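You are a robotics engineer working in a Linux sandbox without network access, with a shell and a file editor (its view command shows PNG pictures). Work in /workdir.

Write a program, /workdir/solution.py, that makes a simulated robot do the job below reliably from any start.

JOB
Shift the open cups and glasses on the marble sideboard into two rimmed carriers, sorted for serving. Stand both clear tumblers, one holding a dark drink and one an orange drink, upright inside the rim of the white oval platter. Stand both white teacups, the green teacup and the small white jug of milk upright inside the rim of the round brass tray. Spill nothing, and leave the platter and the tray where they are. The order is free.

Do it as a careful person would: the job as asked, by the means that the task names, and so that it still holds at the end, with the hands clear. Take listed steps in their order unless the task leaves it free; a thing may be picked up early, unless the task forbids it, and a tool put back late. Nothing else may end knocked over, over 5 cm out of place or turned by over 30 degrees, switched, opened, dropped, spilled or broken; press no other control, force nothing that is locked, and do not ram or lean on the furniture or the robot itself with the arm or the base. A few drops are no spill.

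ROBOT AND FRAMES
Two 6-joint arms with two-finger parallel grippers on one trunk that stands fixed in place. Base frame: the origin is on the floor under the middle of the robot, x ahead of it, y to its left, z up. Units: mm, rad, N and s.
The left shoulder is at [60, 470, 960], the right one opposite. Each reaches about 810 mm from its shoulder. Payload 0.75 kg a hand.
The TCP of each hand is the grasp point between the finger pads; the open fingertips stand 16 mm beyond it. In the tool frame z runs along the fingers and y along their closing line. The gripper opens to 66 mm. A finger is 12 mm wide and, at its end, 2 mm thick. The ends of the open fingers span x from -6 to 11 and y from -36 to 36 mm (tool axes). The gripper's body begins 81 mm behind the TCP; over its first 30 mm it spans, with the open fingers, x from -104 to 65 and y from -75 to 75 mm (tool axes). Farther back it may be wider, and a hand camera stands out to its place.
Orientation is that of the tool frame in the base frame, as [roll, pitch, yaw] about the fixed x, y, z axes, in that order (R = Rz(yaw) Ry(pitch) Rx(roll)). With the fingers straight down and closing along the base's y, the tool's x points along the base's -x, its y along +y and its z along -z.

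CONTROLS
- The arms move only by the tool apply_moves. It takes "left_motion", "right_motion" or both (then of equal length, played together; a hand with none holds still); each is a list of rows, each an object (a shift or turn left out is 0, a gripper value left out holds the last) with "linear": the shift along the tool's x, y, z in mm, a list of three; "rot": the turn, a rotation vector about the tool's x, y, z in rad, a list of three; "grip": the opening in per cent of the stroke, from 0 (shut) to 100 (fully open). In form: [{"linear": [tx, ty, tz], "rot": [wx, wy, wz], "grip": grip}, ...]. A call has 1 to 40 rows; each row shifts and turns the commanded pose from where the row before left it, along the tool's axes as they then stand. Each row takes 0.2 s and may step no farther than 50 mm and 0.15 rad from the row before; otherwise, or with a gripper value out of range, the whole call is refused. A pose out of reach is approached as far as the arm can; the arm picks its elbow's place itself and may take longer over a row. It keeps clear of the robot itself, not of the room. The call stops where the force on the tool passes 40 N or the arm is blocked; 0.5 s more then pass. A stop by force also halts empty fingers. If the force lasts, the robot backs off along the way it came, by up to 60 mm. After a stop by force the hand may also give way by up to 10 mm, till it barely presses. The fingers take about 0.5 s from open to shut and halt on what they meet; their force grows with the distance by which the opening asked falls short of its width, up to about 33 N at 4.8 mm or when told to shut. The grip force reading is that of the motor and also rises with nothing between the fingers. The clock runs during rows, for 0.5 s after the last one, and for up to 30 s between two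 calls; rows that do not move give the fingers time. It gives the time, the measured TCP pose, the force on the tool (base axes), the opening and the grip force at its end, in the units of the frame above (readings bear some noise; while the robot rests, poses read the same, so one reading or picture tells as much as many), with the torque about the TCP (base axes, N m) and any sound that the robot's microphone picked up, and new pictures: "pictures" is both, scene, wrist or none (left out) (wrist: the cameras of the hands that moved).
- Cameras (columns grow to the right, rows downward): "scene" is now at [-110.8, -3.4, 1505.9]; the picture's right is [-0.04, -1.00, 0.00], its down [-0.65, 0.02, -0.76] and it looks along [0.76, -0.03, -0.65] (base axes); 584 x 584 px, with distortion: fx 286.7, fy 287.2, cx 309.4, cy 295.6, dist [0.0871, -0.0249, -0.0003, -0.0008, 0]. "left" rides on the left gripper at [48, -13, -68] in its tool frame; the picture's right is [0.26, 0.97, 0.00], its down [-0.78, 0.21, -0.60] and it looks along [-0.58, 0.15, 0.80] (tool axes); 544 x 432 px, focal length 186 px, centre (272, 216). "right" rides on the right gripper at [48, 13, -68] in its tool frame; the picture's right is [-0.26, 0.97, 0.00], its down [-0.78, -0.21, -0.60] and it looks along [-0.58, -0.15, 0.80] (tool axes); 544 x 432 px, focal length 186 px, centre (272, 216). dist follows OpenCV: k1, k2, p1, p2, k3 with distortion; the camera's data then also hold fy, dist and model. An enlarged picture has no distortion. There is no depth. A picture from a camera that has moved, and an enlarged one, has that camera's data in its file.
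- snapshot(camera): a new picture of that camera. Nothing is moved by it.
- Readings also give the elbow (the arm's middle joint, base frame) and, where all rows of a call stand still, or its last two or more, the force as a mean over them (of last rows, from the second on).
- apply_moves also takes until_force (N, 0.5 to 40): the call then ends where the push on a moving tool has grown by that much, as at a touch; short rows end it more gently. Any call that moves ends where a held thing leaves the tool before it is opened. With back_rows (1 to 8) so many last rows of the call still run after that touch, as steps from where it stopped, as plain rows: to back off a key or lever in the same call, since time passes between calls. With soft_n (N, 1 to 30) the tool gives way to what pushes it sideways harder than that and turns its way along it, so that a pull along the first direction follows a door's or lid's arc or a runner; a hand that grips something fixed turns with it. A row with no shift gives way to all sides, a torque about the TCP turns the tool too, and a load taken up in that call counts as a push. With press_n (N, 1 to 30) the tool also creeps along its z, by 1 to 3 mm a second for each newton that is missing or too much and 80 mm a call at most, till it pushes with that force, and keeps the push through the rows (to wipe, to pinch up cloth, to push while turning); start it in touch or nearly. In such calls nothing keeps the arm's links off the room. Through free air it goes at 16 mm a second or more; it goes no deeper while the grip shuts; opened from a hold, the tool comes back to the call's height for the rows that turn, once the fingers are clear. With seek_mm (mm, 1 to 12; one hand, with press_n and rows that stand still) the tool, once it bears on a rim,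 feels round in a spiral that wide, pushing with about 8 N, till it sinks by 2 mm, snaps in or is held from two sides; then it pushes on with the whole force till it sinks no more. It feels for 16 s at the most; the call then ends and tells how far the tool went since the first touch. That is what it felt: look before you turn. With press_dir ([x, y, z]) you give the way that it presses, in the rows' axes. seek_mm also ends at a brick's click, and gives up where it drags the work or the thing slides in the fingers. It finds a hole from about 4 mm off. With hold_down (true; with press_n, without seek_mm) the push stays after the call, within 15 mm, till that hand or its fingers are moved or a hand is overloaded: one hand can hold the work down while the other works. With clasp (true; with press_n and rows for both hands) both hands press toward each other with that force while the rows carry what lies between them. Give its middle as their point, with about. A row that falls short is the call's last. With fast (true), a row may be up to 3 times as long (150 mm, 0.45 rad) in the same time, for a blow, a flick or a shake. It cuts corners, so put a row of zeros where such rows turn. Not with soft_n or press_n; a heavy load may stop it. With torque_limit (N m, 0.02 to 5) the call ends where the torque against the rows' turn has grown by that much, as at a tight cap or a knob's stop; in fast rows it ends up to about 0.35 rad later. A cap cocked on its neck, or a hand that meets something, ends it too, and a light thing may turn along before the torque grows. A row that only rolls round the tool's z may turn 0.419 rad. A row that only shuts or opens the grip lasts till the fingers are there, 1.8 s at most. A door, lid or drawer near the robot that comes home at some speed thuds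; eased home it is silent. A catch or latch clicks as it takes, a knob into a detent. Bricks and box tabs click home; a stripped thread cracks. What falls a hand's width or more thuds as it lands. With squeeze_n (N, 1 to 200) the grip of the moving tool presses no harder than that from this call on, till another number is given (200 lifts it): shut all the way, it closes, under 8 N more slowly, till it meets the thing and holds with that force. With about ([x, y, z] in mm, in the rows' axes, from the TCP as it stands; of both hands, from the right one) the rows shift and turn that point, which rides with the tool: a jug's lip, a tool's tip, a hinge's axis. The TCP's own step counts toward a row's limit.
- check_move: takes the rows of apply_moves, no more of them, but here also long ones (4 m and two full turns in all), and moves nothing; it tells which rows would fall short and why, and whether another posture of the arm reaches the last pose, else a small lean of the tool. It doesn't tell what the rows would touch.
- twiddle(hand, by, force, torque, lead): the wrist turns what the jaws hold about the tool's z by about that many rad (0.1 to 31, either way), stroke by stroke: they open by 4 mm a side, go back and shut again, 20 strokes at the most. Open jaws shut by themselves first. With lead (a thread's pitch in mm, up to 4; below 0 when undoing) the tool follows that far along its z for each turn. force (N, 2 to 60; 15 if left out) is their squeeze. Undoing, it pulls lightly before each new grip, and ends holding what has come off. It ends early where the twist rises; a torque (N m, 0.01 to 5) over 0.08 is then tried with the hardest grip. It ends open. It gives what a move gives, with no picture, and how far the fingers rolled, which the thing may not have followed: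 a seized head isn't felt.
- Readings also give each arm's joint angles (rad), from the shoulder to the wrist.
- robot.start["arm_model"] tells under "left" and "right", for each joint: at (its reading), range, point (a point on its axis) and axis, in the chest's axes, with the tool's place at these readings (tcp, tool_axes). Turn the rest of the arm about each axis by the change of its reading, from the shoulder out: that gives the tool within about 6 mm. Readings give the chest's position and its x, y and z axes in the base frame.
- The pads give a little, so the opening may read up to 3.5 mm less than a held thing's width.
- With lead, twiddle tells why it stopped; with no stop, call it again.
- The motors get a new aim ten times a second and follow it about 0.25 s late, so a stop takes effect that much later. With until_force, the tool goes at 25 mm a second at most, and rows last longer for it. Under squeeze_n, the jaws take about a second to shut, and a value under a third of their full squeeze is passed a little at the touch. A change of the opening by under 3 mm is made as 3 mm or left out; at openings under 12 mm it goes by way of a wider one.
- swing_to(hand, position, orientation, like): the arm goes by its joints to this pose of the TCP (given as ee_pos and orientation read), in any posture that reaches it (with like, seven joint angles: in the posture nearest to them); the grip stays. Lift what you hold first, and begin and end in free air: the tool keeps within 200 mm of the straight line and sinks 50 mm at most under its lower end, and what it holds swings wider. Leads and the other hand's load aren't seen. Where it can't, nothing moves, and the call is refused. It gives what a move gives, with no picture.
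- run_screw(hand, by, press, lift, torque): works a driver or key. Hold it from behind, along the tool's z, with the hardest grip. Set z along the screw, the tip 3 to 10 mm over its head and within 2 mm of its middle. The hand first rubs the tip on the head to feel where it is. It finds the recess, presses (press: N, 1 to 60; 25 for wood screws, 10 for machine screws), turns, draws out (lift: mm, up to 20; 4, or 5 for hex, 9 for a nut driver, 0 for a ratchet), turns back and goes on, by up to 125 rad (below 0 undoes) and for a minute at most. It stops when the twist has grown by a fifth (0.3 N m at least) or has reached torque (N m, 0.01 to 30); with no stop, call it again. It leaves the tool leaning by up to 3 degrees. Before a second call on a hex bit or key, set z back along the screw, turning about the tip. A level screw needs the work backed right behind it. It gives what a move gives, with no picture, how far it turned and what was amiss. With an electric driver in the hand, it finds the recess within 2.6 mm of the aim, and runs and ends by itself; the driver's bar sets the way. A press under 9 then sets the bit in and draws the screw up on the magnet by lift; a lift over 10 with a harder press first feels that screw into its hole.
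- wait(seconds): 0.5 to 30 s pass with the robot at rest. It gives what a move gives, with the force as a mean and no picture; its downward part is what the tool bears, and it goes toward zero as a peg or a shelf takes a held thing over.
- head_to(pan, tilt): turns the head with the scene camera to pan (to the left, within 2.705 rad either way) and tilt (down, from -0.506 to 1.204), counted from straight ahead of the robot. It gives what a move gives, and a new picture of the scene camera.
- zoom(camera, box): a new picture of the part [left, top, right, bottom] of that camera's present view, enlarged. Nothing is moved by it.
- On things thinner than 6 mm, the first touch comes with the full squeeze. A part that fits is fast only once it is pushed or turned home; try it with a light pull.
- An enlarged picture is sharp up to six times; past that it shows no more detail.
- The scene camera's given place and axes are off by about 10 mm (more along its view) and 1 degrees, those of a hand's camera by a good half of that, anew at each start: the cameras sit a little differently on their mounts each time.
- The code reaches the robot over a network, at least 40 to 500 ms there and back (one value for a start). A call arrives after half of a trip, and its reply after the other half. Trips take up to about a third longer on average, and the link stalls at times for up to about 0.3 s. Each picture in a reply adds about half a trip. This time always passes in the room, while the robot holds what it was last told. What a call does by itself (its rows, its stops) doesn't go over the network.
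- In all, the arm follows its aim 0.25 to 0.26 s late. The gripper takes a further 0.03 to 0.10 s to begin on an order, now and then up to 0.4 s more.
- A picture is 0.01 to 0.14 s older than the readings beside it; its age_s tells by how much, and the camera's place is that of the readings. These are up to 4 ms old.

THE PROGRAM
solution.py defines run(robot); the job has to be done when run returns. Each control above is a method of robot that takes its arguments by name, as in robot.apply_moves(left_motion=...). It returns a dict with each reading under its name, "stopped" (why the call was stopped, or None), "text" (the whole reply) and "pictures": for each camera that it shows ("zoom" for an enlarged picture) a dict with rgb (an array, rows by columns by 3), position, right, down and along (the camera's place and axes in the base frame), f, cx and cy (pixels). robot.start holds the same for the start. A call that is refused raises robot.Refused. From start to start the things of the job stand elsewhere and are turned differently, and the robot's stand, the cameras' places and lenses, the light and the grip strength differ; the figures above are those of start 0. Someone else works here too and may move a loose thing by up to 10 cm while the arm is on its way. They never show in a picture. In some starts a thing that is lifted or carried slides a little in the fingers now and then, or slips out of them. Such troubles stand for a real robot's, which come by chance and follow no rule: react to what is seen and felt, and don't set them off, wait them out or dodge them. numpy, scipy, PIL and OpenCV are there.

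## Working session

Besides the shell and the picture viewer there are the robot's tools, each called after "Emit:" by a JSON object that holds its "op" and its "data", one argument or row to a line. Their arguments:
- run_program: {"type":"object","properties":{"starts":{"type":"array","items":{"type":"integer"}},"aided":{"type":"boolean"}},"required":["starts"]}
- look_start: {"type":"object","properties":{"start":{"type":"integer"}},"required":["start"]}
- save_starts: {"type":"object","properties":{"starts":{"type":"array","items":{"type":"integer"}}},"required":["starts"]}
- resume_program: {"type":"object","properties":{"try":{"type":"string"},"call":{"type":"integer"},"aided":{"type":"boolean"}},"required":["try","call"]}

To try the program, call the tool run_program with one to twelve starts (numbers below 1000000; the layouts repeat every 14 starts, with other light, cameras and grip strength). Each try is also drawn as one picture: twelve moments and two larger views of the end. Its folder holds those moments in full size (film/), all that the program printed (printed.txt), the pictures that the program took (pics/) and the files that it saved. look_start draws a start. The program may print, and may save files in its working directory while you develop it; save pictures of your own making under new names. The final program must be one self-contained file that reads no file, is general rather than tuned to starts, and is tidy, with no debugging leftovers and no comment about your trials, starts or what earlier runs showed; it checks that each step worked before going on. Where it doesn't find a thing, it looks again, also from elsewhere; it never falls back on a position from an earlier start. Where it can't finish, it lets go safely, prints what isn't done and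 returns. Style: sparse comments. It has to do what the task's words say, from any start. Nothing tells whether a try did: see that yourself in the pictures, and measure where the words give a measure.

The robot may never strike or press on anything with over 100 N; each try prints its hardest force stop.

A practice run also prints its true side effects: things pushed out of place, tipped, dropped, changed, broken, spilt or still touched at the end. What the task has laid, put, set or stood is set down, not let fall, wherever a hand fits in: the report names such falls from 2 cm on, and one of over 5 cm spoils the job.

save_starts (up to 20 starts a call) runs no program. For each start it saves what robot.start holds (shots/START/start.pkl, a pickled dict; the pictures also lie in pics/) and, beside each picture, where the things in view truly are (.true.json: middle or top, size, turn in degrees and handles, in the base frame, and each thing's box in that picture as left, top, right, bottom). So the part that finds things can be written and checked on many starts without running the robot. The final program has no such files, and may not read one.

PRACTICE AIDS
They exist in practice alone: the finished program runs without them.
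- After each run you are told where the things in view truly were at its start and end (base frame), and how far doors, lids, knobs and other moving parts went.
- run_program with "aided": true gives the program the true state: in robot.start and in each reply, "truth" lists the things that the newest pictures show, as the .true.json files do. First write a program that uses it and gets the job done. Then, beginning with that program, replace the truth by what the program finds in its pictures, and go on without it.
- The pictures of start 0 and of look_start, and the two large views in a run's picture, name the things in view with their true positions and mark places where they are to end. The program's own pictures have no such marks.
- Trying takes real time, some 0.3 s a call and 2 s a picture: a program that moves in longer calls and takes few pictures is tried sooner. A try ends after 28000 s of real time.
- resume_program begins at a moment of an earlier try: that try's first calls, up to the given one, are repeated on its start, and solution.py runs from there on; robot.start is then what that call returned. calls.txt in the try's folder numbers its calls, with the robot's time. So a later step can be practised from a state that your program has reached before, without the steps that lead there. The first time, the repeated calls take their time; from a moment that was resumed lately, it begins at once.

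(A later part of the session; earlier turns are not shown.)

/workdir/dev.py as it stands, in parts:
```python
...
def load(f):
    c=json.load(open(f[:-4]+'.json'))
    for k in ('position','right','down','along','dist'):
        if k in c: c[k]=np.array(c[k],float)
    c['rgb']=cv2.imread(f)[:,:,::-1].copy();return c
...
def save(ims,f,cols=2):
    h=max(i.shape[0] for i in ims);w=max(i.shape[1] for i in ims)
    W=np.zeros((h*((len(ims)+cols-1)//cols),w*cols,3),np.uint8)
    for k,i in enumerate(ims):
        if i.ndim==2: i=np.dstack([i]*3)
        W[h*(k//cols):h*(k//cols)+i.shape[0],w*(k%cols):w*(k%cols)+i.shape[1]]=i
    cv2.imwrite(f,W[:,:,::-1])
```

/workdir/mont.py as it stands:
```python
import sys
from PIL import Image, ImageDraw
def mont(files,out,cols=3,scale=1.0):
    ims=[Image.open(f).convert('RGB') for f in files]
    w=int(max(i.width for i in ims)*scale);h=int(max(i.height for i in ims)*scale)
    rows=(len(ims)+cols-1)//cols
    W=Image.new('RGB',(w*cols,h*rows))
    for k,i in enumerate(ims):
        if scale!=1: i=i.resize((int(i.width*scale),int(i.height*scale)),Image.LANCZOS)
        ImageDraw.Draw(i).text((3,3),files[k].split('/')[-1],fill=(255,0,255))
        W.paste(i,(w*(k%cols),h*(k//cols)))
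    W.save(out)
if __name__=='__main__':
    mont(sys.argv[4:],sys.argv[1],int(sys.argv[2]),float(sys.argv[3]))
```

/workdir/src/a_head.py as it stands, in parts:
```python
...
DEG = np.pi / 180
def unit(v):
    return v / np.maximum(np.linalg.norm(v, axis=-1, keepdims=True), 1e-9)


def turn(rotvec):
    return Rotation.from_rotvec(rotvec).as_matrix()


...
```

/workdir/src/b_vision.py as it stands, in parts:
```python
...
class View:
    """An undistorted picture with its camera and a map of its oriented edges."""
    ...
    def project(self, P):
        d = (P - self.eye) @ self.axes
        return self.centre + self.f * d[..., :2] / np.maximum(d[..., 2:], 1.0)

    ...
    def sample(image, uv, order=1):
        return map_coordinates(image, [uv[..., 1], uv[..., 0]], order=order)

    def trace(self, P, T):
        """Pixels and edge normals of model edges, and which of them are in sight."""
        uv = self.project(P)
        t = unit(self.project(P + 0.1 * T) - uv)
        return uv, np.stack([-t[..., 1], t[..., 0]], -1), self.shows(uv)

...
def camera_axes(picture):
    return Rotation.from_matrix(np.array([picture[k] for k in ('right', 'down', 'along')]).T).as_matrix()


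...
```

View /workdir/start0/pics/000_scene.png

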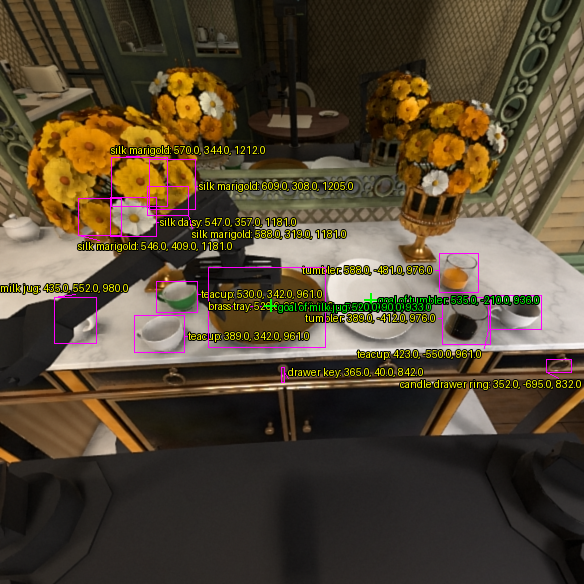

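View /workdir/start0/pics/000_left.png

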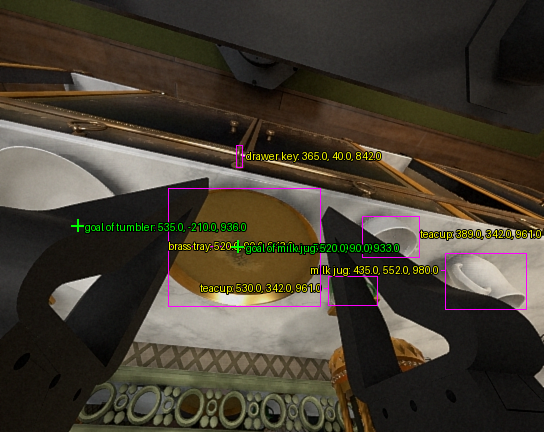

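```bash
cd /workdir && cat > lay.py <<'E'
import json,pickle,numpy as np
def layout(s):
    th={}
    for c in ['scene','left','right']:
        for t in json.load(open(f'shots/{s}/pics/000_{c}.true.json'))['things']:
            th[(t['name'],tuple(t.get('centre',t.get('top'))))]=t
    return th
if __name__=='__main__':
  for s in range(14):
    o=[]
    for k,t in sorted(layout(s).items()):
        if any(w in k[0] for w in('silk','drawer')): continue
        o.append('%s(%d,%d|%d)'%(k[0].split()[-1][:4],k[1][0],k[1][1],t.get('yaw',0) or 0))
    print(s,' '.join(o))
E
python3 lay.py; cat shots/0/pics/000_scene.true.json | head -c 1500; cat e3.py e4.py; python3 -c "
import pickle;d=pickle.load(open('shots/0/start.pkl','rb'));print(d.keys());print(d['arm_model'])"
```

```text
0 tray(520,90|-90) tray(520,90|-90) jug(435,552|-101) plat(535,-210|0) teac(389,342|88) teac(423,-550|83) teac(530,342|90) tumb(389,-412|-61) tumb(588,-481|116)
1 tray(470,140|-90) tray(470,140|-90) jug(382,603|131) plat(485,-160|0) plat(485,-160|0) teac(336,404|-103) teac(469,-510|54) teac(480,392|90) tumb(343,-428|170) tumb(482,-372|179)
2 tray(520,190|-90) tray(520,190|-90) jug(429,651|-16) plat(535,-110|0) teac(399,458|-134) teac(530,442|90) teac(541,-496|-180) tumb(457,-359|-122) tumb(570,-397|86)
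3 tray(520,140|-90) tray(520,140|-90) jug(501,656|46) plat(535,-160|0) teac(397,-566|-143) teac(403,421|55) teac(530,392|90) tumb(447,-347|-172) tumb(590,-451|153)
4 tray(520,190|-90) tray(520,190|-90) jug(464,651|-172) plat(535,-110|0) teac(379,436|-89) teac(394,-406|-95) teac(530,442|90) tumb(410,-290|-90) tumb(555,-324|42)
5 tray(520,90|-90) tray(520,90|-90) jug(389,567|65) plat(535,-210|0) teac(385,357|104) teac(530,342|90) teac(547,-619|-51) tumb(410,-390|-90) tumb(519,-414|161)
6 tray(520,90|-90) tray(520,90|-90) jug(453,531|90) plat(535,-210|0) teac(396,-633|30) teac(398,332|29) teac(530,342|90) tumb(382,-408|175) tumb(566,-489|89)
7 tray(438,196|-179) tray(438,196|-179) jug(342,607|-118) plat(435,-110|0) plat(435,-110|0) teac(310,-526|-110) teac(310,442|90) teac(430,442|90) tumb(298,-334|-56) tumb(512,-317|104)
8 tray(520,190|-90) tray(520,190|-90) jug(529,707|4) plat(535,-110|0) teac(410,442|90) teac(467,-498|38) teac(530,442|90) tumb(385,-336|-88) tumb(516,-344|93)
9 tray(470,140|-90) tray(470,140|-90) jug(353,616|95) plat(485,-160|0) plat(485,-160|0) teac(349,397|-145) teac(480,392|90) teac(511,-552|-84) tumb(358,-350|-156) tumb(534,-350|98)
10 tray(520,140|-90) tray(520,140|-90) jug(488,622|79) plat(535,-160|0) teac(410,392|90) teac(463,-557|-86) teac(530,392|90) tumb(395,-346|100) tumb(614,-449|66)
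11 tray(520,140|-90) tray(520,140|-90) jug(435,583|154) plat(535,-160|0) teac(396,387|-109) teac(522,-522|84) teac(530,392|90) tumb(424,-364|34) tumb(566,-396|2)
12 tray(420,90|-90) tray(420,90|-90) jug(304,576|100) plat(435,-210|0) plat(435,-210|0) teac(302,349|149) teac(404,-588|-149) teac(430,342|90) tumb(336,-440|143) tumb(449,-464|-84)
13 tray(470,140|-90) tray(470,140|-90) jug(347,598|93) plat(485,-160|0) teac(355,-539|20) teac(357,466|91) teac(480,392|90) tumb(328,-352|76) tumb(526,-481|-56)
{"time_s": 0.0, "things": [{"name": "tumbler", "centre": [588.0, -481.0, 976.0], "size": [80.0, 78.0, 92.0], "yaw": 116.0, "tilt": 0, "foot_top_z": [930.0, 1022.0], "box": [439, 253, 478, 292]}, {"name": "platter", "top": [535.0, -210.0, 936.0], "size": [191.0, 132.0], "yaw": 0.0}, {"name": "tumbler", "centre": [389.0, -412.0, 976.0], "size": [80.0, 78.0, 92.0], "yaw": -61.0, "tilt": 0, "foot_top_z": [930.0, 1022.0], "box": [442, 297, 490, 344]}, {"name": "teacup", "centre": [423.0, -550.0, 961.0], "size": [112.0, 86.0, 62.0], "yaw": 83.0, "tilt": 0, "foot_top_z": [930.0, 992.0], "handles": [[430.0, -498.0, 970.0]], "box": [488, 295, 541, 329]}, {"name": "brass tray", "top": [520.0, 90.0, 933.0], "size": [228.0, 228.0], "yaw": -90.0}, {"name": "teacup", "centre": [389.0, 342.0, 961.0], "size": [112.0, 86.0, 62.0], "yaw": 88.0, "tilt": 0, "foot_top_z": [930.0, 992.0], "handles": [[391.0, 394.0, 970.0]], "box": [134, 315, 184, 352]}, {"name": "teacup", "centre": [530.0, 342.0, 961.0], "size": [112.0, 86.0, 62.0], "yaw": 90.0, "tilt": 0, "foot_top_z": [930.0, 992.0], "handles": [[530.0, 394.0, 970.0]], "box": [156, 281, 197, 312]}, {"name": "milk jug", "centre": [435.0, 552.0, 980.0], "size": [115.0, 75.0, 100.0], "yaw": -101.0, "tilt": 0, "foot_top_z": [930.0, 1030.0], "handles":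 [[424.0, 500.0, 994.0]], "box": [54, 297, 96, 343]}, {"name": "drawer key", "centre": [365.0, 40.0, 842.0], "handles": [[334.0, 50.0, 842.0]], "moves": "turns", "axis": [-1.0, 0.0, 0.0], "pivot": [365.def run(robot):
    a=A(robot);log=[]
    def go(*x,**k):
        r=a.go(*x,**k);log.append((x[0],a.cmd[x[0]],{k:v for k,v in r.items() if k!='pictures'}))
    def full(h): robot.snapshot(camera=h)
    go('left',[250,250,1170],ori(0,0))
    go('left',[200,400,1170],ori(0,0))
    go('left',[160,680,1170],ori(60,0))
    cam=robot.head_to(pan=0,tilt=0.7)['pictures']['scene']
    for P,hf in (([620,440,1120],110),([560,380,980],60),([720,-430,1120],90),([435,552,980],48),([389,342,961],48),([423,-550,961],48),([389,-412,976],48)):
        zoom_at(robot,cam,'scene',P,hf)
    go('left',[300,560,1130],ori(10,0),pictures='wrist')
    go('left',[380,552,1110],ori(0,0),pictures='wrist')
    c=a.r['pictures']['left'];zoom_at(robot,c,'left',[435,552,990],110)
    go('left',[340,552,1070],ori(0,25),pictures='wrist')
    c=a.r['pictures']['left'];zoom_at(robot,c,'left',[435,552,990],110)
    go('left',[310,342,1100],ori(-20,25),pictures='wrist')
    c=a.r['pictures']['left'];zoom_at(robot,c,'left',[389,342,970],110)
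    go('left',[380,342,1100],ori(-20,0),pictures='wrist')
    c=a.r['pictures']['left'];zoom_at(robot,c,'left',[389,342,970],110)
    go('left',[280,342,1130],ori(-20,20),pictures='wrist')
    go('left',[300,342,1130],ori(10,70),pictures='wrist')
    go('left',[300,500,1130],ori(-10,70),pictures='wrist')
    go('left',[160,680,1170],ori(60,0))
    go('right',[330,-450,1130],ori(0,25),pictures='wrist')
    c=a.r['pictures']['right'];zoom_at(robot,c,'right',[389,-412,1000],110)
    go('right',[420,-200,1130],ori(-20,70),pictures='wrist')
    go('right',[480,0,1100],ori(65,75),pictures='wrist')
    c=a.r['pictures']['right'];zoom_at(robot,c,'right',[620,440,1120],130)
    pickle.dump(log,open('log.pkl','wb'))
def run(robot):
    a=A(robot);log=[]
    rng=np.random.default_rng(int(robot.start['left_ee_pos'][0]*10))
    def go(*x,**k):
        r=a.go(*x,**k);log.append((x[0],a.cmd[x[0]],{k:v for k,v in r.items() if k!='pictures'}))
    for h in('left','right'):
        p=np.round(robot.start[h+'_ee_pos'])
        r=robot.swing_to(hand=h,position=p.tolist(),orientation=[np.pi,0,np.pi]);a.cmd[h]=(p,DOWN)
        print(r[h+'_ee_pos'],r[h+'_orientation'],robot.start[h+'_ee_pos'],robot.start[h+'_orientation'])
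    def at(h,d,az,z,tilt,dy=0):
        s=1 if h=='left' else -1
        az=-s*az
        return [60+d*np.cos(np.radians(az)),s*470+d*np.sin(np.radians(az)),z],ori(az+dy,tilt)
    for h in('right','left'):
        if h=='right': go('left',[250,250,1170],ori(0,0));go('left',[200,400,1170],ori(0,0))
        else: go('right',[260,-300,1150],ori(20,20))
        for d,az,tilt in ((280,20,20),(380,35,25),(480,45,30),(560,45,35),(620,48,45),(670,50,50),(450,50,20)):
            z=1090 if d<500 else 1060
            dy=rng.uniform(-30,30)
            go(h,*at(h,d,az,z,tilt,dy),step=25)
            for dd,da,dz,dt,dw in ((-25,3,0,5,8),(0,0,-15,0,0),(-20,3,20,-5,-8),(-30,0,-10,3,0)):
                go(h,*at(h,d+dd,az+da,z+dz,tilt+dt,dy+dw),step=10,astep=.04)
    pickle.dump((robot.start['arm_model'],log),open('log.pkl','wb'))
dict_keys(['stopped', 'text', 'clock', 'left_ee_pos', 'left_orientation', 'left_force', 'left_torque', 'left_opening', 'left_gripper_force', 'left_joint angles', 'left_elbow', 'right_ee_pos', 'right_orientation', 'right_force', 'right_torque', 'right_opening', 'right_gripper_force', 'right_joint angles', 'right_elbow', 'chest position', 'chest axes', 'head pan, tilt', 'pictures', 'arm_model'])
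{'left': {'at': [1.05086, 0.34837, 0.0, 0.80809, -0.0007, 1.99823, 1.04947], 'range': [[-3.05433, 3.05433], [-1.81514, 1.22173], [0.0, 0.0], [0.03491, 3.10669], [-3.05433, 3.05433], [-1.8326, 2.19911], [-3.05433, 3.05433]], 'point': [[60.0, 470.0, -48.0], [60.0, 470.0, 0.0], [60.0, 470.0, 0.0], [138.7, 332.6, 261.7], [229.6, 173.7, 342.2], [275.1, 94.2, 382.5], [274.5, 95.4, 277.7]], 'axis': [[0.0, 0.0, -1.0], [0.8679, 0.4968, 0.0], [0.0, 0.0, 0.0], [0.8679, 0.4968, 0.0], [-0.4547, 0.7944, -0.4026], [0.8677, 0.497, 0.0006], [0.0059, -0.0116, 0.9999]], 'slides': [False, False, False, False, False, False, False], 'tcp': [274.0, 96.6, 182.7], 'tool_axes': [[-1.0, 0.0003, 0.0051], [0.0003, 0.9999, 0.0116], [-0.0051, 0.0116, -0.9999]]}, 'right': {'at': [-0.78557, -0.25168, 0.0, 1.58249, -0.0007, 1.83975, -0.7861], 'range': [[-3.05433, 3.05433], [-1.81514, 1.22173], [0.0, 0.0], [0.03491, 3.10669], [-3.05433, 3.05433], [-1.8326, 2.19911], [-3.05433, 3.05433]], 'point': [[60.0, -470.0, -48.1], [60.0, -470.0, 0.0], [60.0, -470.0, 0.0], [48.0, -458.0, 305.4], [185.3, -595.3, 352.9], [254.0, -664.0, 376.7], [251.8, -661.9, 272.0]], 'axis': [[0.0, 0.0, 1.0], [0.7072, 0.707, 0.0], [0.0, 0.0, 0.0], [0.7072, 0.707, 0.0], [0.6868, -0.6869, 0.2377], [0.7073, 0.7069, -0.0006], [-0.021, 0.0201, -0.9996]], 'slides': [False, False, False, False, False, False, False], 'tcp': [249.9, -660.0, 177.0], 'tool_axes': [[-0.9998, 0.0002, 0.0202], [0.0006, 0.9998, 0.0201], [-0.0202, 0.0201, -0.9996]]}}
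```

```bash
cd /workdir && ls runs/005_start0 runs/005_start0/pics runs/005_start0/film; cat runs/005_start0/calls.txt | cut -c1-200 | head -60
```

```text
runs/005_start0:
calls.txt
film
film.png
log.pkl
pics
printed.txt
solution.py

runs/005_start0/film:
00_0s.png
01_6s.png
02_6s.png
03_7s.png
04_14s.png
05_14s.png
06_19s.png
07_19s.png
08_28s.png
09_36s.png
10_36s.png
11_36s.png

runs/005_start0/pics:
000_left.json
000_left.png
000_right.json
000_right.png
000_scene.json
000_scene.png
005_scene.json
005_scene.png
006_zoom.json
006_zoom.png
007_zoom.json
007_zoom.png
008_zoom.json
008_zoom.png
009_zoom.json
009_zoom.png
010_zoom.json
010_zoom.png
011_zoom.json
011_zoom.png
012_zoom.json
012_zoom.png
013_left.json
013_left.png
014_left.json
014_left.png
015_zoom.json
015_zoom.png
016_left.json
016_left.png
018_zoom.json
018_zoom.png
019_left.json
019_left.png
020_zoom.json
020_zoom.png
021_left.json
021_left.png
022_zoom.json
022_zoom.png
023_left.json
023_left.png
025_left.json
025_left.png
026_left.json
026_left.png
029_right.json
029_right.png
030_zoom.json
030_zoom.png
031_right.json
031_right.png
032_right.json
032_right.png
034_zoom.json
034_zoom.png
1 1.9 s apply_moves
2 3.7 s apply_moves
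3 6.3 s apply_moves
4 7.4 s head_to
5 7.6 s zoom
6 7.8 s zoom
7 8.0 s zoom
8 8.1 s zoom
9 8.3 s zoom
10 8.4 s zoom
11 8.6 s zoom
12 10.8 s apply_moves
13 12.1 s apply_moves
14 12.2 s zoom
15 13.7 s apply_moves
16 13.8 s zoom
17 16.1 s apply_moves
18 16.3 s zoom
19 17.7 s apply_moves
20 17.9 s zoom
21 19.3 s apply_moves
22 21.8 s apply_moves
23 24.3 s apply_moves
24 27.7 s apply_moves
25 29.9 s apply_moves
26 30.1 s zoom
27 32.5 s apply_moves
28 35.8 s apply_moves
29 35.9 s zoom
```

```bash
cd /workdir && python3 mont.py /tmp/m.png 3 1 runs/005_start0/pics/00[5-9]_[sz]*.png runs/005_start0/pics/010_zoom.png; python3 mont.py /tmp/m2.png 3 1 runs/005_start0/pics/0{14_left,15_zoom,18_zoom,21_left,30_zoom,34_zoom}.png
```

```text
(no output)
```

View /tmp/m.png

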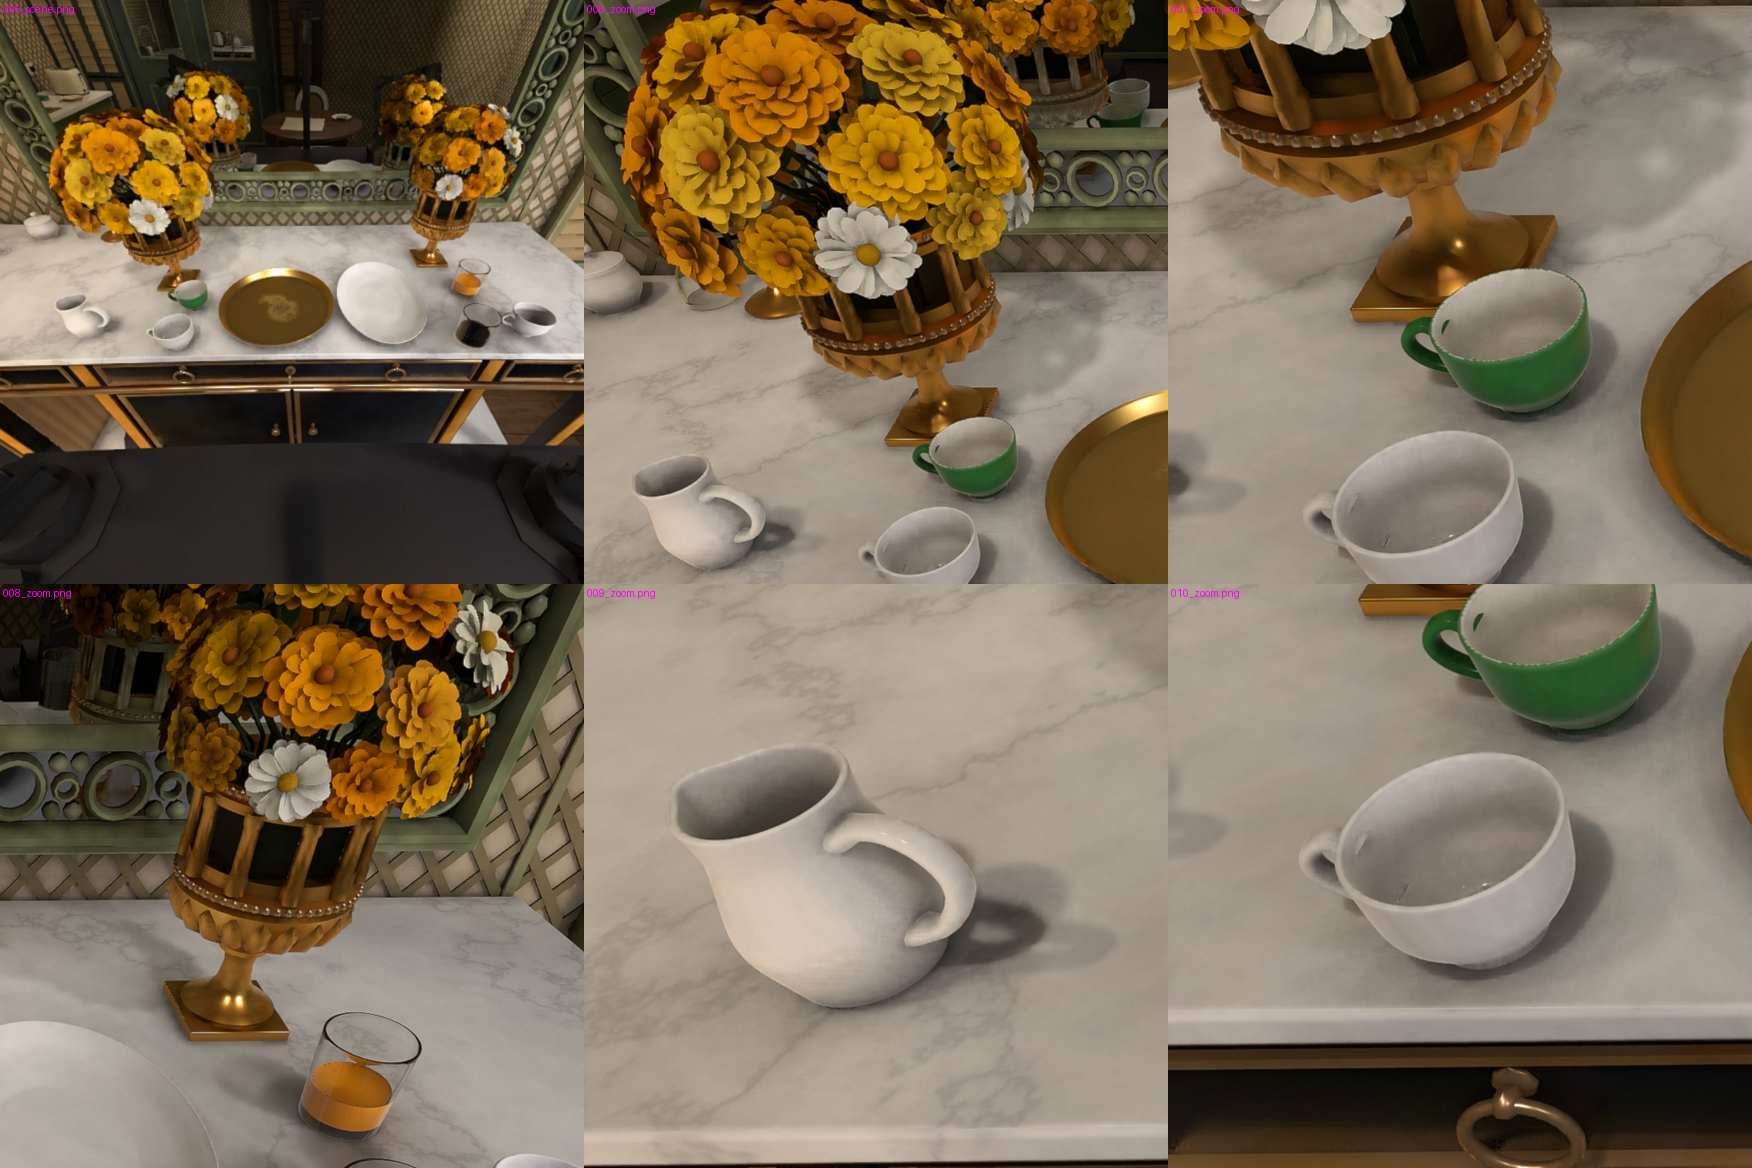

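View /tmp/m2.png

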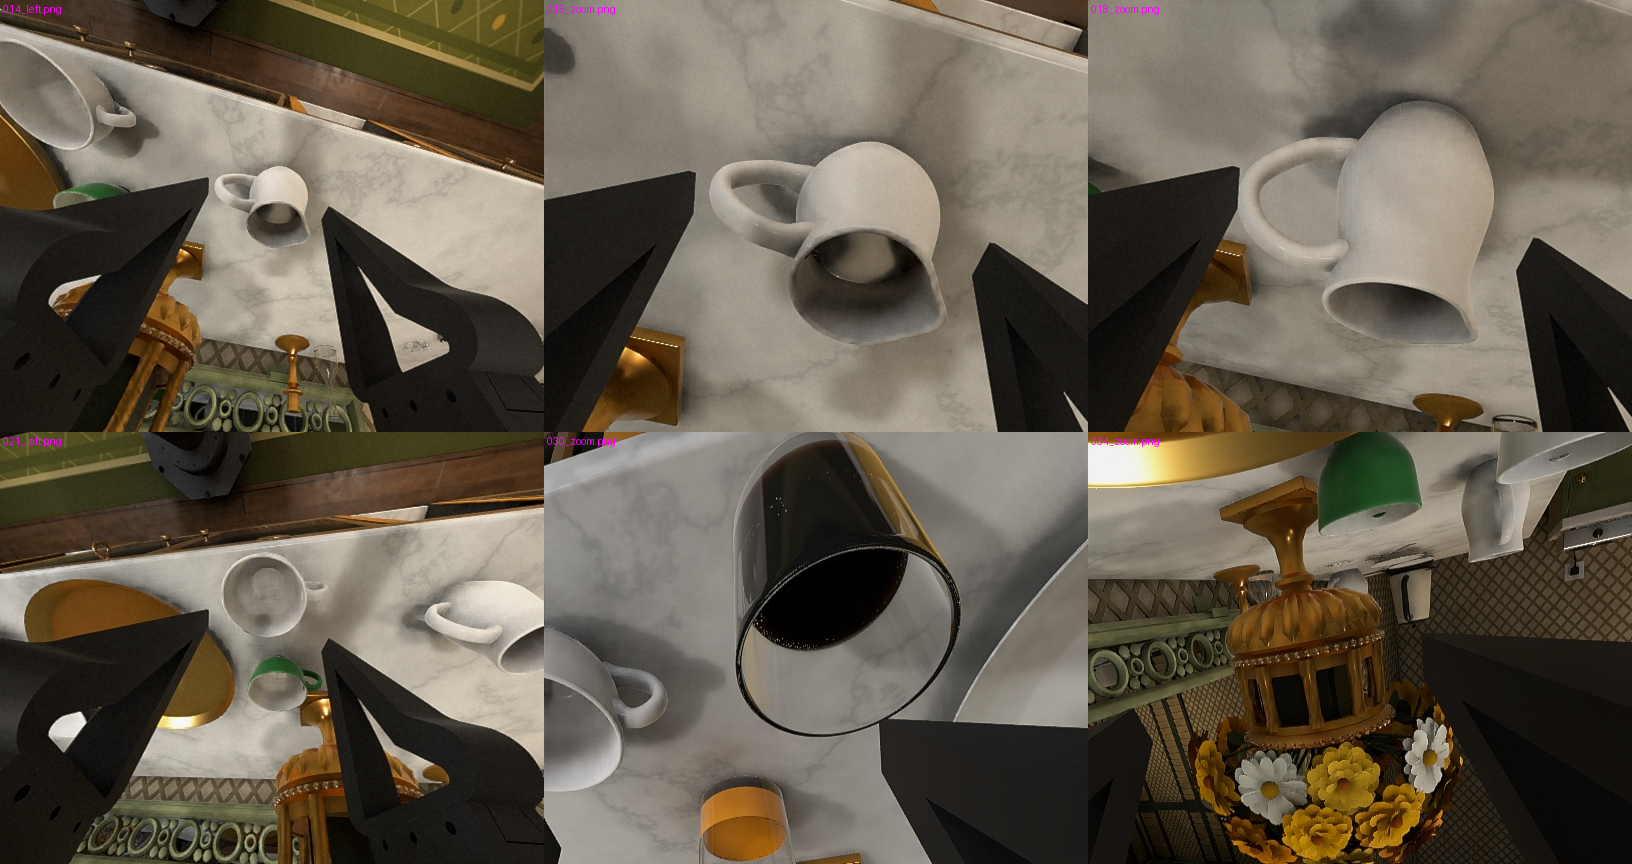

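```bash
cd /workdir && cat > /tmp/t.py <<'E'
from dev import *
ims=[]
for f,box in (('runs/005_start0/pics/015_zoom.png',(0,130,200,330)),('runs/005_start0/pics/015_zoom.png',(380,200,544,400)),('runs/005_start0/pics/030_zoom.png',(300,250,500,432))):
    c=load(f);im=c['rgb'][box[1]:box[3],box[0]:box[2]].astype(float)
    im=(255*(im/255)**0.45).astype(np.uint8)
    ims.append(cv2.resize(im,None,fx=3,fy=3,interpolation=cv2.INTER_CUBIC))
save(ims,'/tmp/m.png',3)
c=load('runs/005_start0/pics/014_left.png');im=(255*(c['rgb']/255)**0.4).astype(np.uint8)
save([cv2.resize(im,None,fx=2.5,fy=2.5,interpolation=cv2.INTER_CUBIC)],'/tmp/m2.png',1)
E
PYTHONPATH=. python3 /tmp/t.py
```

```text
Traceback (most recent call last):
  File "/tmp/t.py", line 1, in <module>
    from dev import *
  File "/workdir/dev.py", line 1, in <module>
    import numpy as np, json, cv2, glob, pickle
ModuleNotFoundError: No module named 'cv2'
```

View /tmp/m.png

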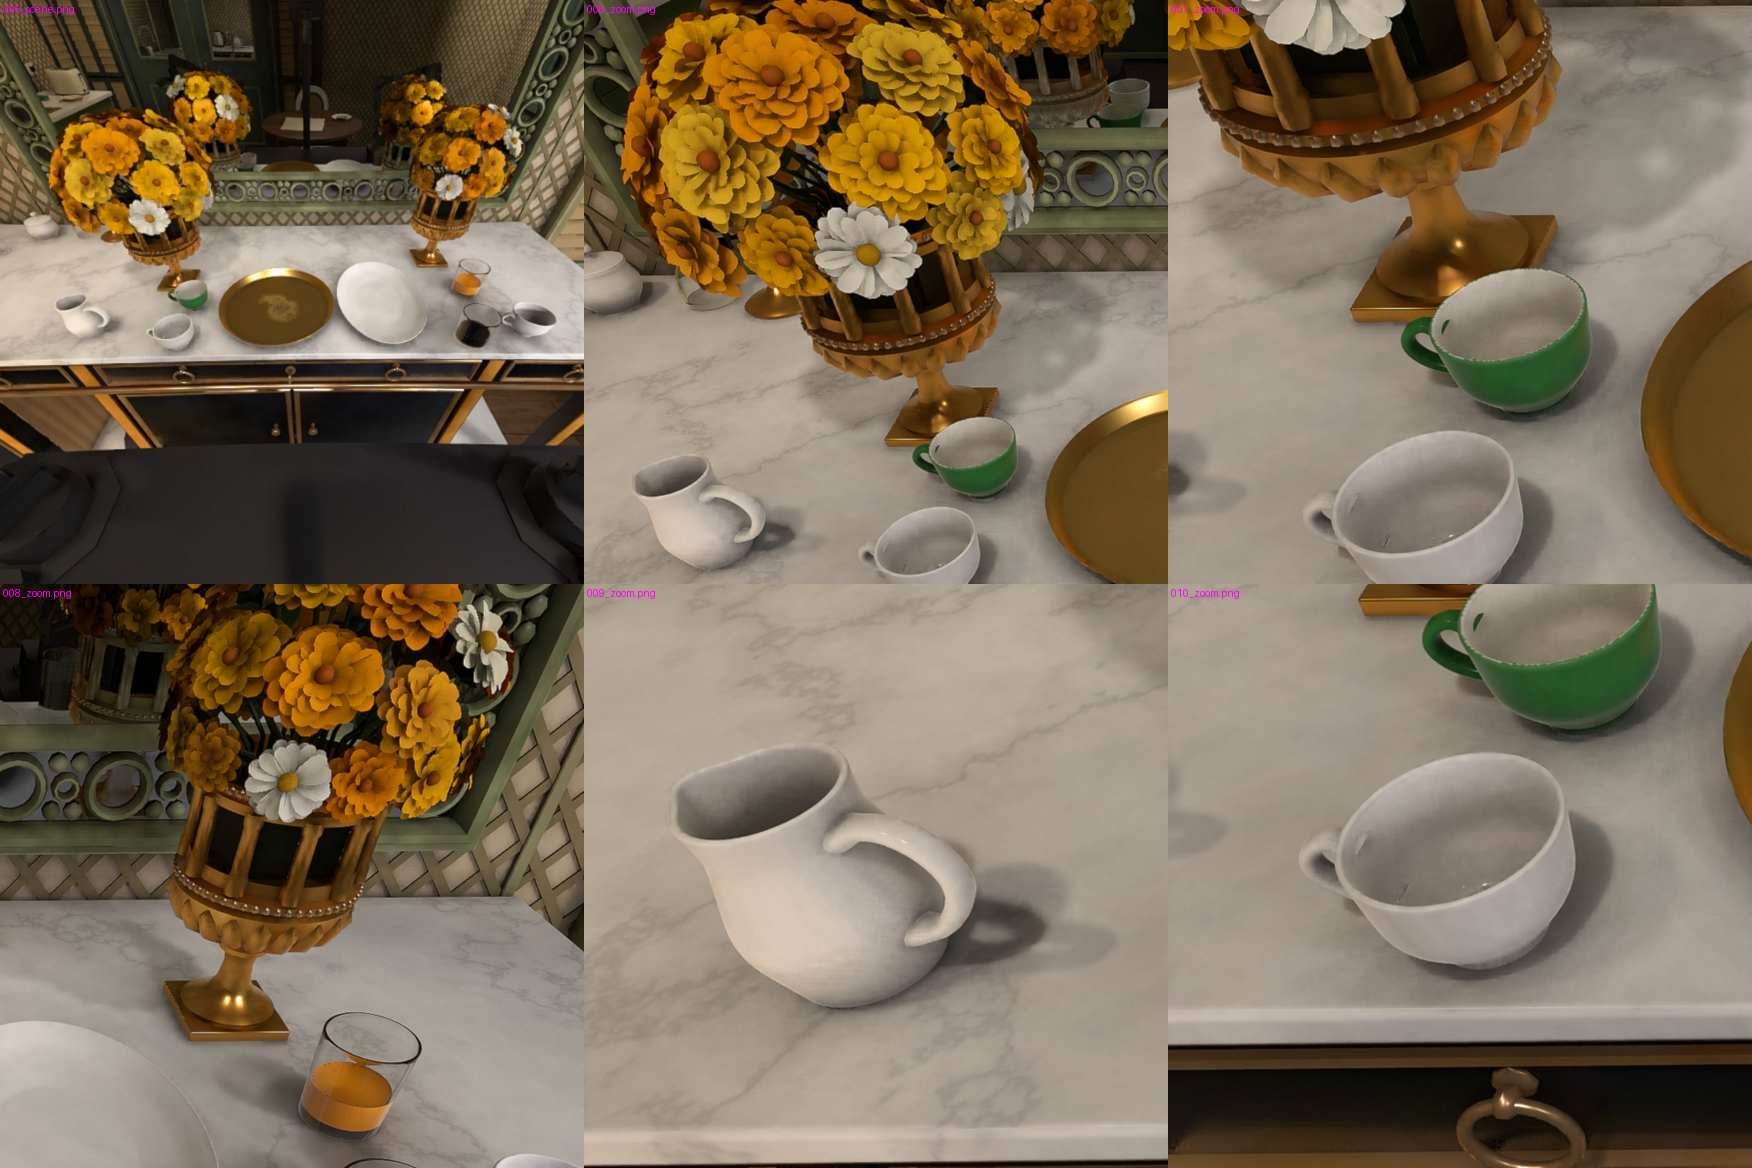

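View /tmp/m2.png

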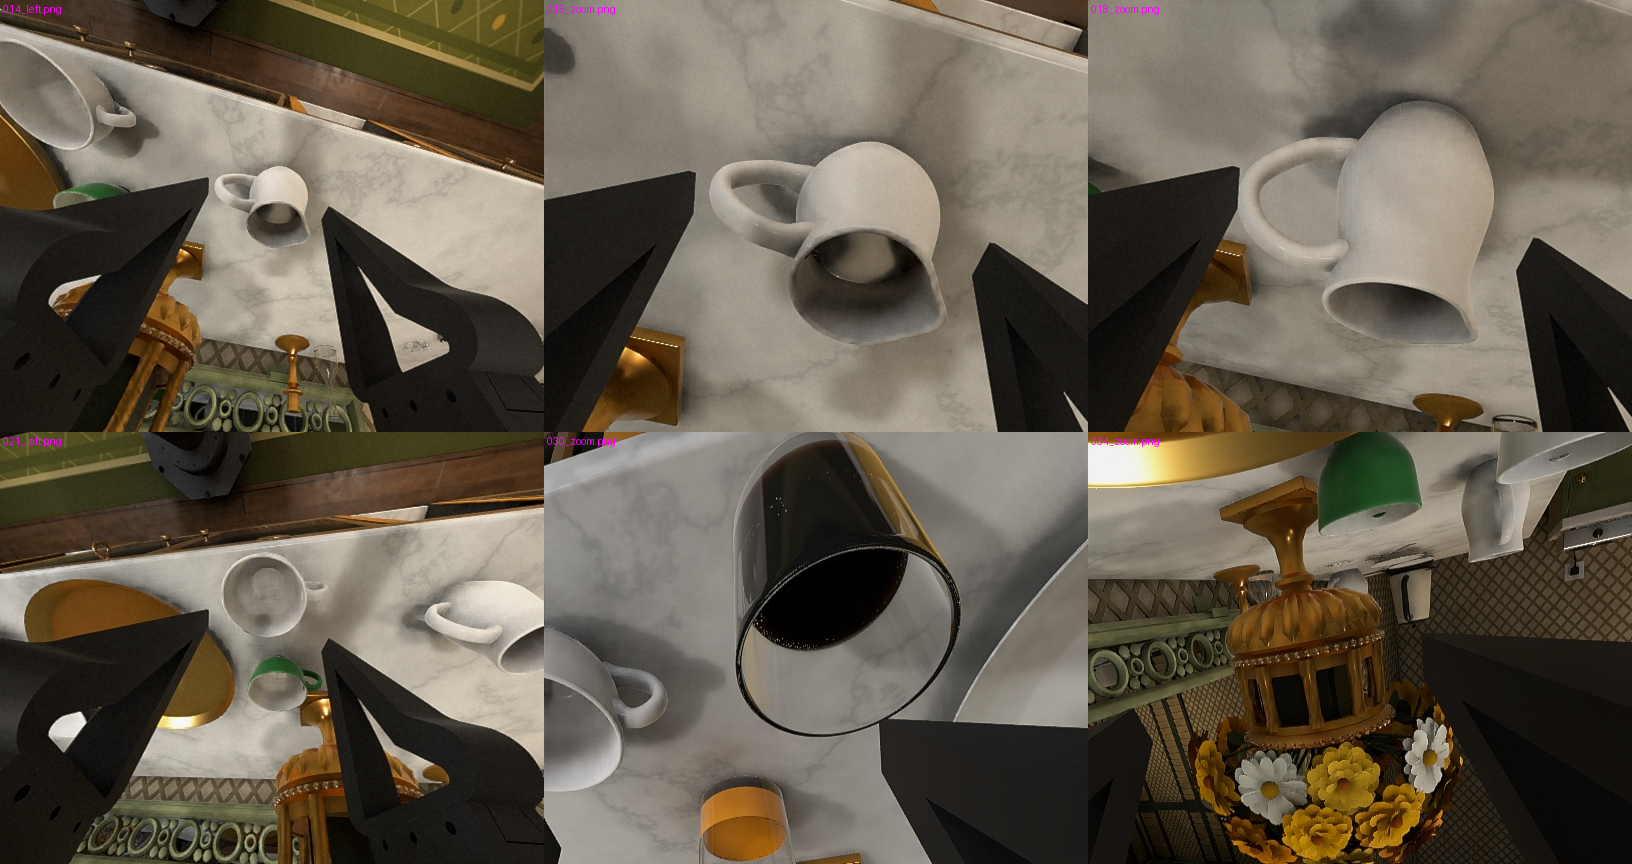

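```bash
cd /workdir && rm /tmp/m.png /tmp/m2.png; python3 - < /tmp/t.py; ls /tmp/m*.png
```

```text
/tmp/m.png
/tmp/m0.png
/tmp/m1.png
/tmp/m2.png
```

View /tmp/m2.png

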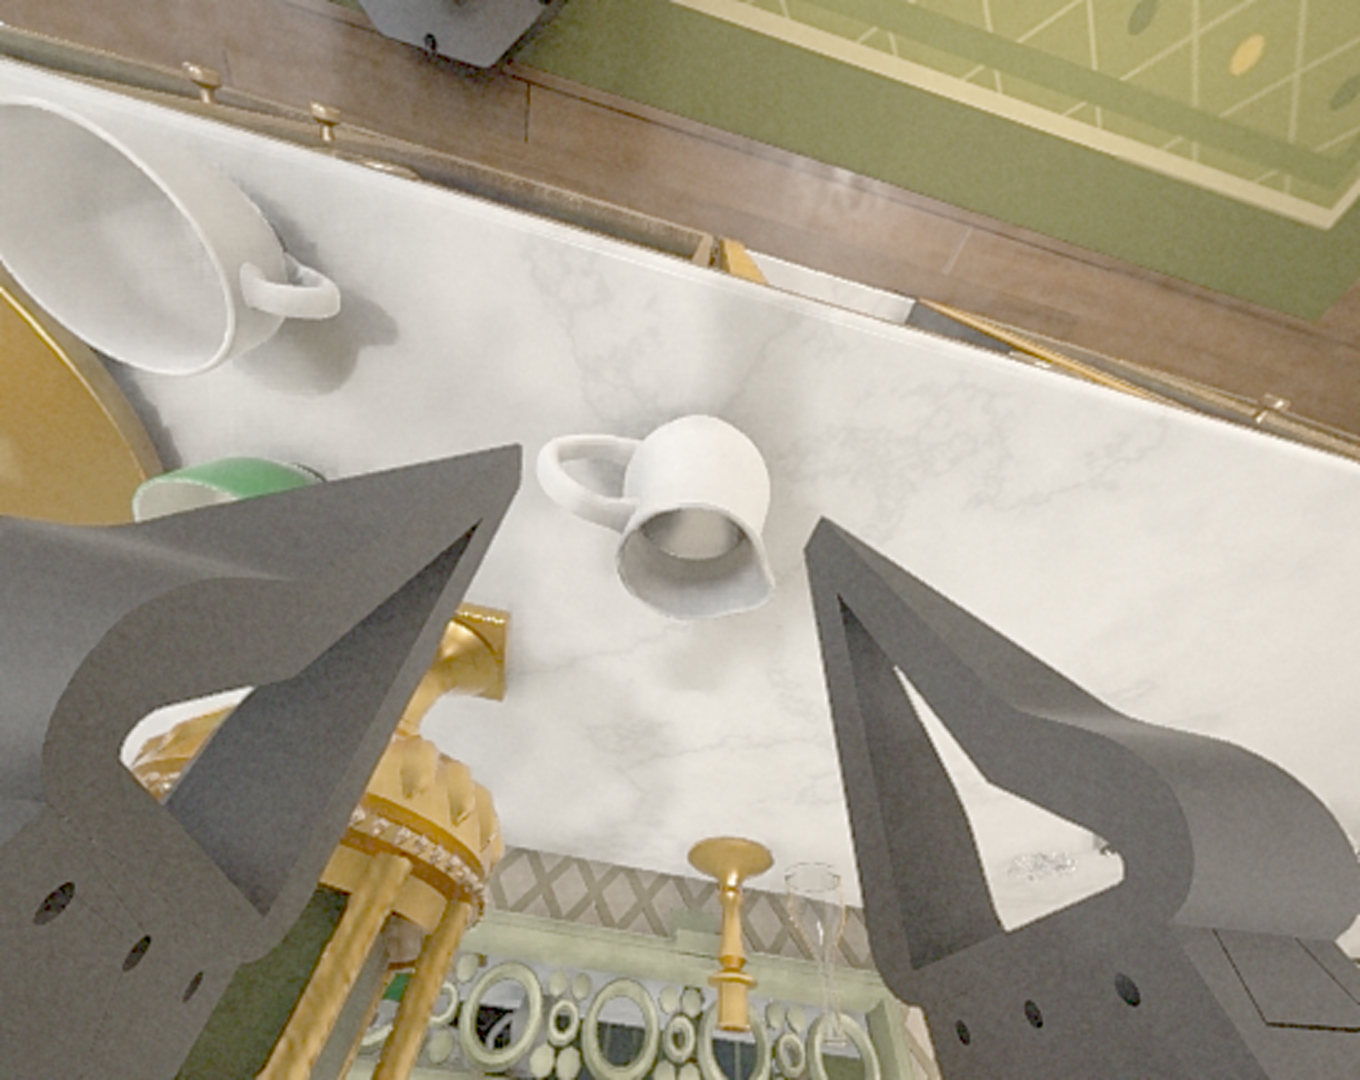

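```bash
cd /workdir && cat > fingerfit.py <<'E'
exec(open('src/a_head.py').read()+open('src/b_vision.py').read())
from dev import load,save
import pickle
from scipy.optimize import least_squares
np.set_printoptions(precision=2,suppress=True,linewidth=200)
def fedges(x,g):
    x0,x1,tz,th,sa,sb,sc,sd=x
    P=[];T=[]
    for s in(-1,1):
        for a,d,ts,sg in (([x1,s*(g+th),tz],[sa,s*sb,-1],np.arange(1.5,25,1.2),-1),([x1,s*g,tz],[-1,0,0],np.arange(1.5,10.6,.75),1),([x0,s*g,tz],[-sc,s*sd,-1],np.arange(2,45,2.),1)):
            P.append(np.array(a)+np.outer(ts,d));T.append(np.tile(s*sg*unit(np.array(d,float)),(len(ts),1)))
    return np.concatenate(P),np.concatenate(T)
V=[]
for s in range(14):
    st=pickle.load(open(f'shots/{s}/start.pkl','rb'))
    for h in('left','right'):
        c=st['pictures'][h];R=Rotation.from_euler('xyz',st[h+'_orientation']).as_matrix();p=np.array(st[h+'_ee_pos'])
        V.append(View(c,R.T@(c['position']-p),R.T@camera_axes(c)))
v=V[0]
px=(np.array([[519,444],[521,478],[370,780],[300,481],[822,517],[806,552],[858,905],[1080,697]])+.5)/2.5-.5
def res(z):
    x0,x1,tz,th,sa,sb,sc,sd=z[:8];d=z[8:];r=[]
    for s,q in((-1,px[:4]),(1,px[4:])):
        pr=lambda P:v.project(np.array(P,float)+d)
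        A=np.array([x1,s*(33+th),tz]);B=np.array([x0,s*33,tz])
        r+=list(pr(A)-q[0])+list(pr(B)-q[1])
        for O,D,k in((B,[-sc,s*sd,-1],2),(A,[sa,s*sb,-1],3)):
            t=unit(pr(O+10*np.array(D))-pr(O));e=q[k]-pr(O);r.append(t[0]*e[1]-t[1]*e[0])
    return np.r_[r,(z-z0)/np.r_[2,2,.3,1,.1,.3,.1,.1,5,5,5]*.5]
z0=np.r_[-3.5,8.5,16,1,.37,.33,.37,.07,0,0,0]
o=least_squares(res,z0);print(o.x,o.fun)
x=o.x[:8];x0=x.copy()
D=[]
for v in V:
    v.g=cv2.GaussianBlur(v.log.mean(2),(0,0),.7)
    P,T=fedges(x,33)
    gr=np.stack(np.meshgrid(*[np.arange(-12,12.1,1.)]*3),-1).reshape(-1,3)
    uv,n,_=v.trace(P[None]+gr[:,None],T[None])
    i=v.sample(v.g,uv+1.5*n);ou=v.sample(v.g,uv-1.5*n)
    sc=(np.clip(ou-i,-.3,.5)*(i<np.log(90))).mean(1)
    D.append(np.r_[gr[sc.argmax()],0,0,0]);print(gr[sc.argmax()],sc.max().round(2),sc.min().round(2),end=';')
D=np.array(D)
sp=np.array([4,4,4,.01,.01,.01])
def step(v,uv,n,reach):
    o=np.arange(-reach,reach+.01,.25);at=uv[:,None]+o[:,None]*n[:,None];G=cv2.GaussianBlur(v.rgb.astype(np.float32).mean(2),(0,0),.7)
    e=v.sample(G,at-.75*n[:,None])-v.sample(G,at+.75*n[:,None]);j=e.argmax(1);m=e.max(1)
    w=(e/np.maximum(m,1)[:,None]).clip(0)**4+1e-9
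    return (w*o).sum(1)/w.sum(1),np.clip(m/30,0,1)**2
for reach in (3,3,2,2,2,2):
    N=8+6*len(V);H=np.diag(1/np.r_[[2,2,.3,1,.1,.2,.1,.1],np.tile(sp,len(V))]**2);z=np.r_[x,D.ravel()];b=H@(np.r_[x0,0*D.ravel()]-z);rs=[]
    for i,v in enumerate(V):
        def f(z):
            P,T=fedges(z[:8],33);d=z[8+6*i:14+6*i];return v.trace(P@turn(d[3:]).T+d[:3],T)
        uv,n,seen=f(z);o,w=step(v,uv,n,reach);rs.append(np.sqrt((w*o*o).sum()/w.sum()));w=w/(1+(o/(.4*reach))**2)**2/(.3*reach)**2
        idx=list(range(8))+list(range(8+6*i,14+6*i));J=[]
        for j in idx:
            y=z.copy();y[j]+=1e-3;J.append(((f(y)[0]-uv)*n).sum(1)/1e-3)
        J=np.array(J).T;H[np.ix_(idx,idx)]+=J.T@(J*w[:,None]);b[idx]+=J.T@(w*o)
    z+=np.linalg.solve(H,b);x=z[:8];D=z[8:].reshape(-1,6)
print();print(x,np.array(rs));D[:,3:]/=DEG;print(D[::2].T,D[1::2].T,D.std(0),D[::2].mean(0),D[1::2].mean(0),sep='\n');D[:,3:]*=DEG
ims=[]
for v,d in list(zip(V,D))[:6]:
    im=cv2.resize(v.rgb,None,fx=3,fy=3,interpolation=cv2.INTER_CUBIC);P,T=fedges(x,33)
    for u in v.project(P@turn(d[3:]).T+d[:3]): cv2.circle(im,tuple(np.round((u+.5)*3-.5).astype(int).tolist()),1,(0,255,0),-1)
    ims.append(im[480:850,450:1200])
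save(ims,'/tmp/m.png',2)
E
python3 fingerfit.py
```

```text
[-2.46  6.49 16.01  0.37 -0.04  1.    0.43  0.11 -6.08 -0.86  3.56] [-0.11  0.31 -1.14  1.88  0.05  1.12  0.49 -0.64 -0.31 -2.47  0.05  0.93  0.26 -0.5   0.02 -0.32 -2.04  1.11  0.29  0.2  -0.61 -0.09  0.36]
[12. 12. 12.] 0.08 -0.15;[ 9. 11. 11.] 0.08 -0.1;[ 9. 11. -9.] 0.03 -0.14;[-10.  -3.  -9.] 0.04 -0.07;[ 9. -9. 10.] 0.05 -0.15;[ 4.  4. 10.] 0.07 -0.08;[-11.  -3. -11.] 0.05 -0.18;[0. 0. 7.] 0.08 -0.11;[ -5. -12. -12.] 0.04 -0.12;[ 7. -6. -6.] 0.05 -0.08;[12.  3. 12.] 0.07 -0.13;[ 5.  9. 12.] 0.07 -0.09;[ 12. -11.  11.] 0.07 -0.08;[10.  8. 10.] 0.07 -0.09;[10.  6. 11.] 0.04 -0.15;[-11.  -8.  -6.] 0.04 -0.11;[12. 10. 12.] 0.03 -0.12;[ 8. -8. 11.] 0.06 -0.11;[-12.   2.  -8.] 0.03 -0.11;[-5. -2. -7.] 0.04 -0.11;[ 9. -6. 11.] 0.06 -0.12;[9. 9. 7.] 0.08 -0.08;[ -1. -12.  -8.] 0.05 -0.15;[ 7. -5. 12.] 0.07 -0.09;[-12.   2. -11.] 0.05 -0.15;[-12.  -5. -10.] 0.05 -0.11;[ 6. 12. 11.] 0.03 -0.09;[  9. -11. -12.] 0.05 -0.14;
[ 0.39  9.28 16.2  -0.44  0.08  0.62  0.32  0.04] [1.25 1.16 1.15 1.12 1.25 1.3  1.3  1.23 1.31 1.16 1.2  1.11 0.94 1.29 1.28 1.22 1.25 1.23 1.   0.98 1.29 1.23 1.09 1.22 0.61 1.01 1.22 1.2 ]
[[  9.74   6.5    6.61 -12.55 -11.25   9.19   9.37   9.66  10.3  -12.23   6.63  -5.25 -12.49   7.56]
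 [ 11.65  10.42  -8.38  -2.64  -8.2    3.12 -11.05   1.86   7.94   0.99  -5.71  -9.64   1.53   6.38]
 [  9.14  -5.79   8.83  -6.88  -3.72   9.56   8.37   1.66   7.26  -8.41   9.44  -1.59 -12.28   0.91]
 [ -0.2   -0.17  -0.17  -0.02  -0.08  -0.11  -0.02   0.05  -0.16  -0.11  -0.05  -0.03  -0.28  -0.11]
 [ -0.12  -0.    -0.14  -0.02  -0.02   0.06   0.03   0.    -0.2    0.03  -0.14  -0.07   0.13   0.13]
 [  0.2   -0.04   0.4    0.13   0.13   0.58   0.36  -0.12   0.28   0.1    0.15   0.08   0.34  -0.08]]
[[  6.9  -10.83   1.9   -1.57   3.6    4.2    8.63 -13.1    5.83  -7.28   6.13   4.91 -12.53   4.16]
 [ 10.68  -2.81   4.18   0.22  -4.68   7.17   6.72  -7.49  -6.39  -2.59   9.33  -4.55  -4.03 -12.41]
 [  8.13  -9.52   8.81   4.33  -3.27   5.82   4.55  -3.63   7.17  -5.79   6.62   9.38  -9.41  -6.95]
 [ -0.03   0.22   0.39  -0.03  -0.01   0.21   0.13   0.1   -0.05  -0.04   0.01   0.15   0.09  -0.04]
 [  0.12   0.05   0.08  -0.05   0.05   0.05   0.19   0.14  -0.1   -0.14  -0.08   0.04   0.05  -0.12]
 [ -0.04  -0.09  -0.2    0.02   0.03  -0.58  -0.44  -0.06  -0.09  -0.01  -0.33  -0.39  -0.09   0.02]]
[8.5  7.06 7.16 0.14 0.1  0.26]
[ 1.56 -0.12  1.18 -0.1  -0.02  0.18]
[ 0.07 -0.48  1.16  0.08  0.02 -0.16]
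```

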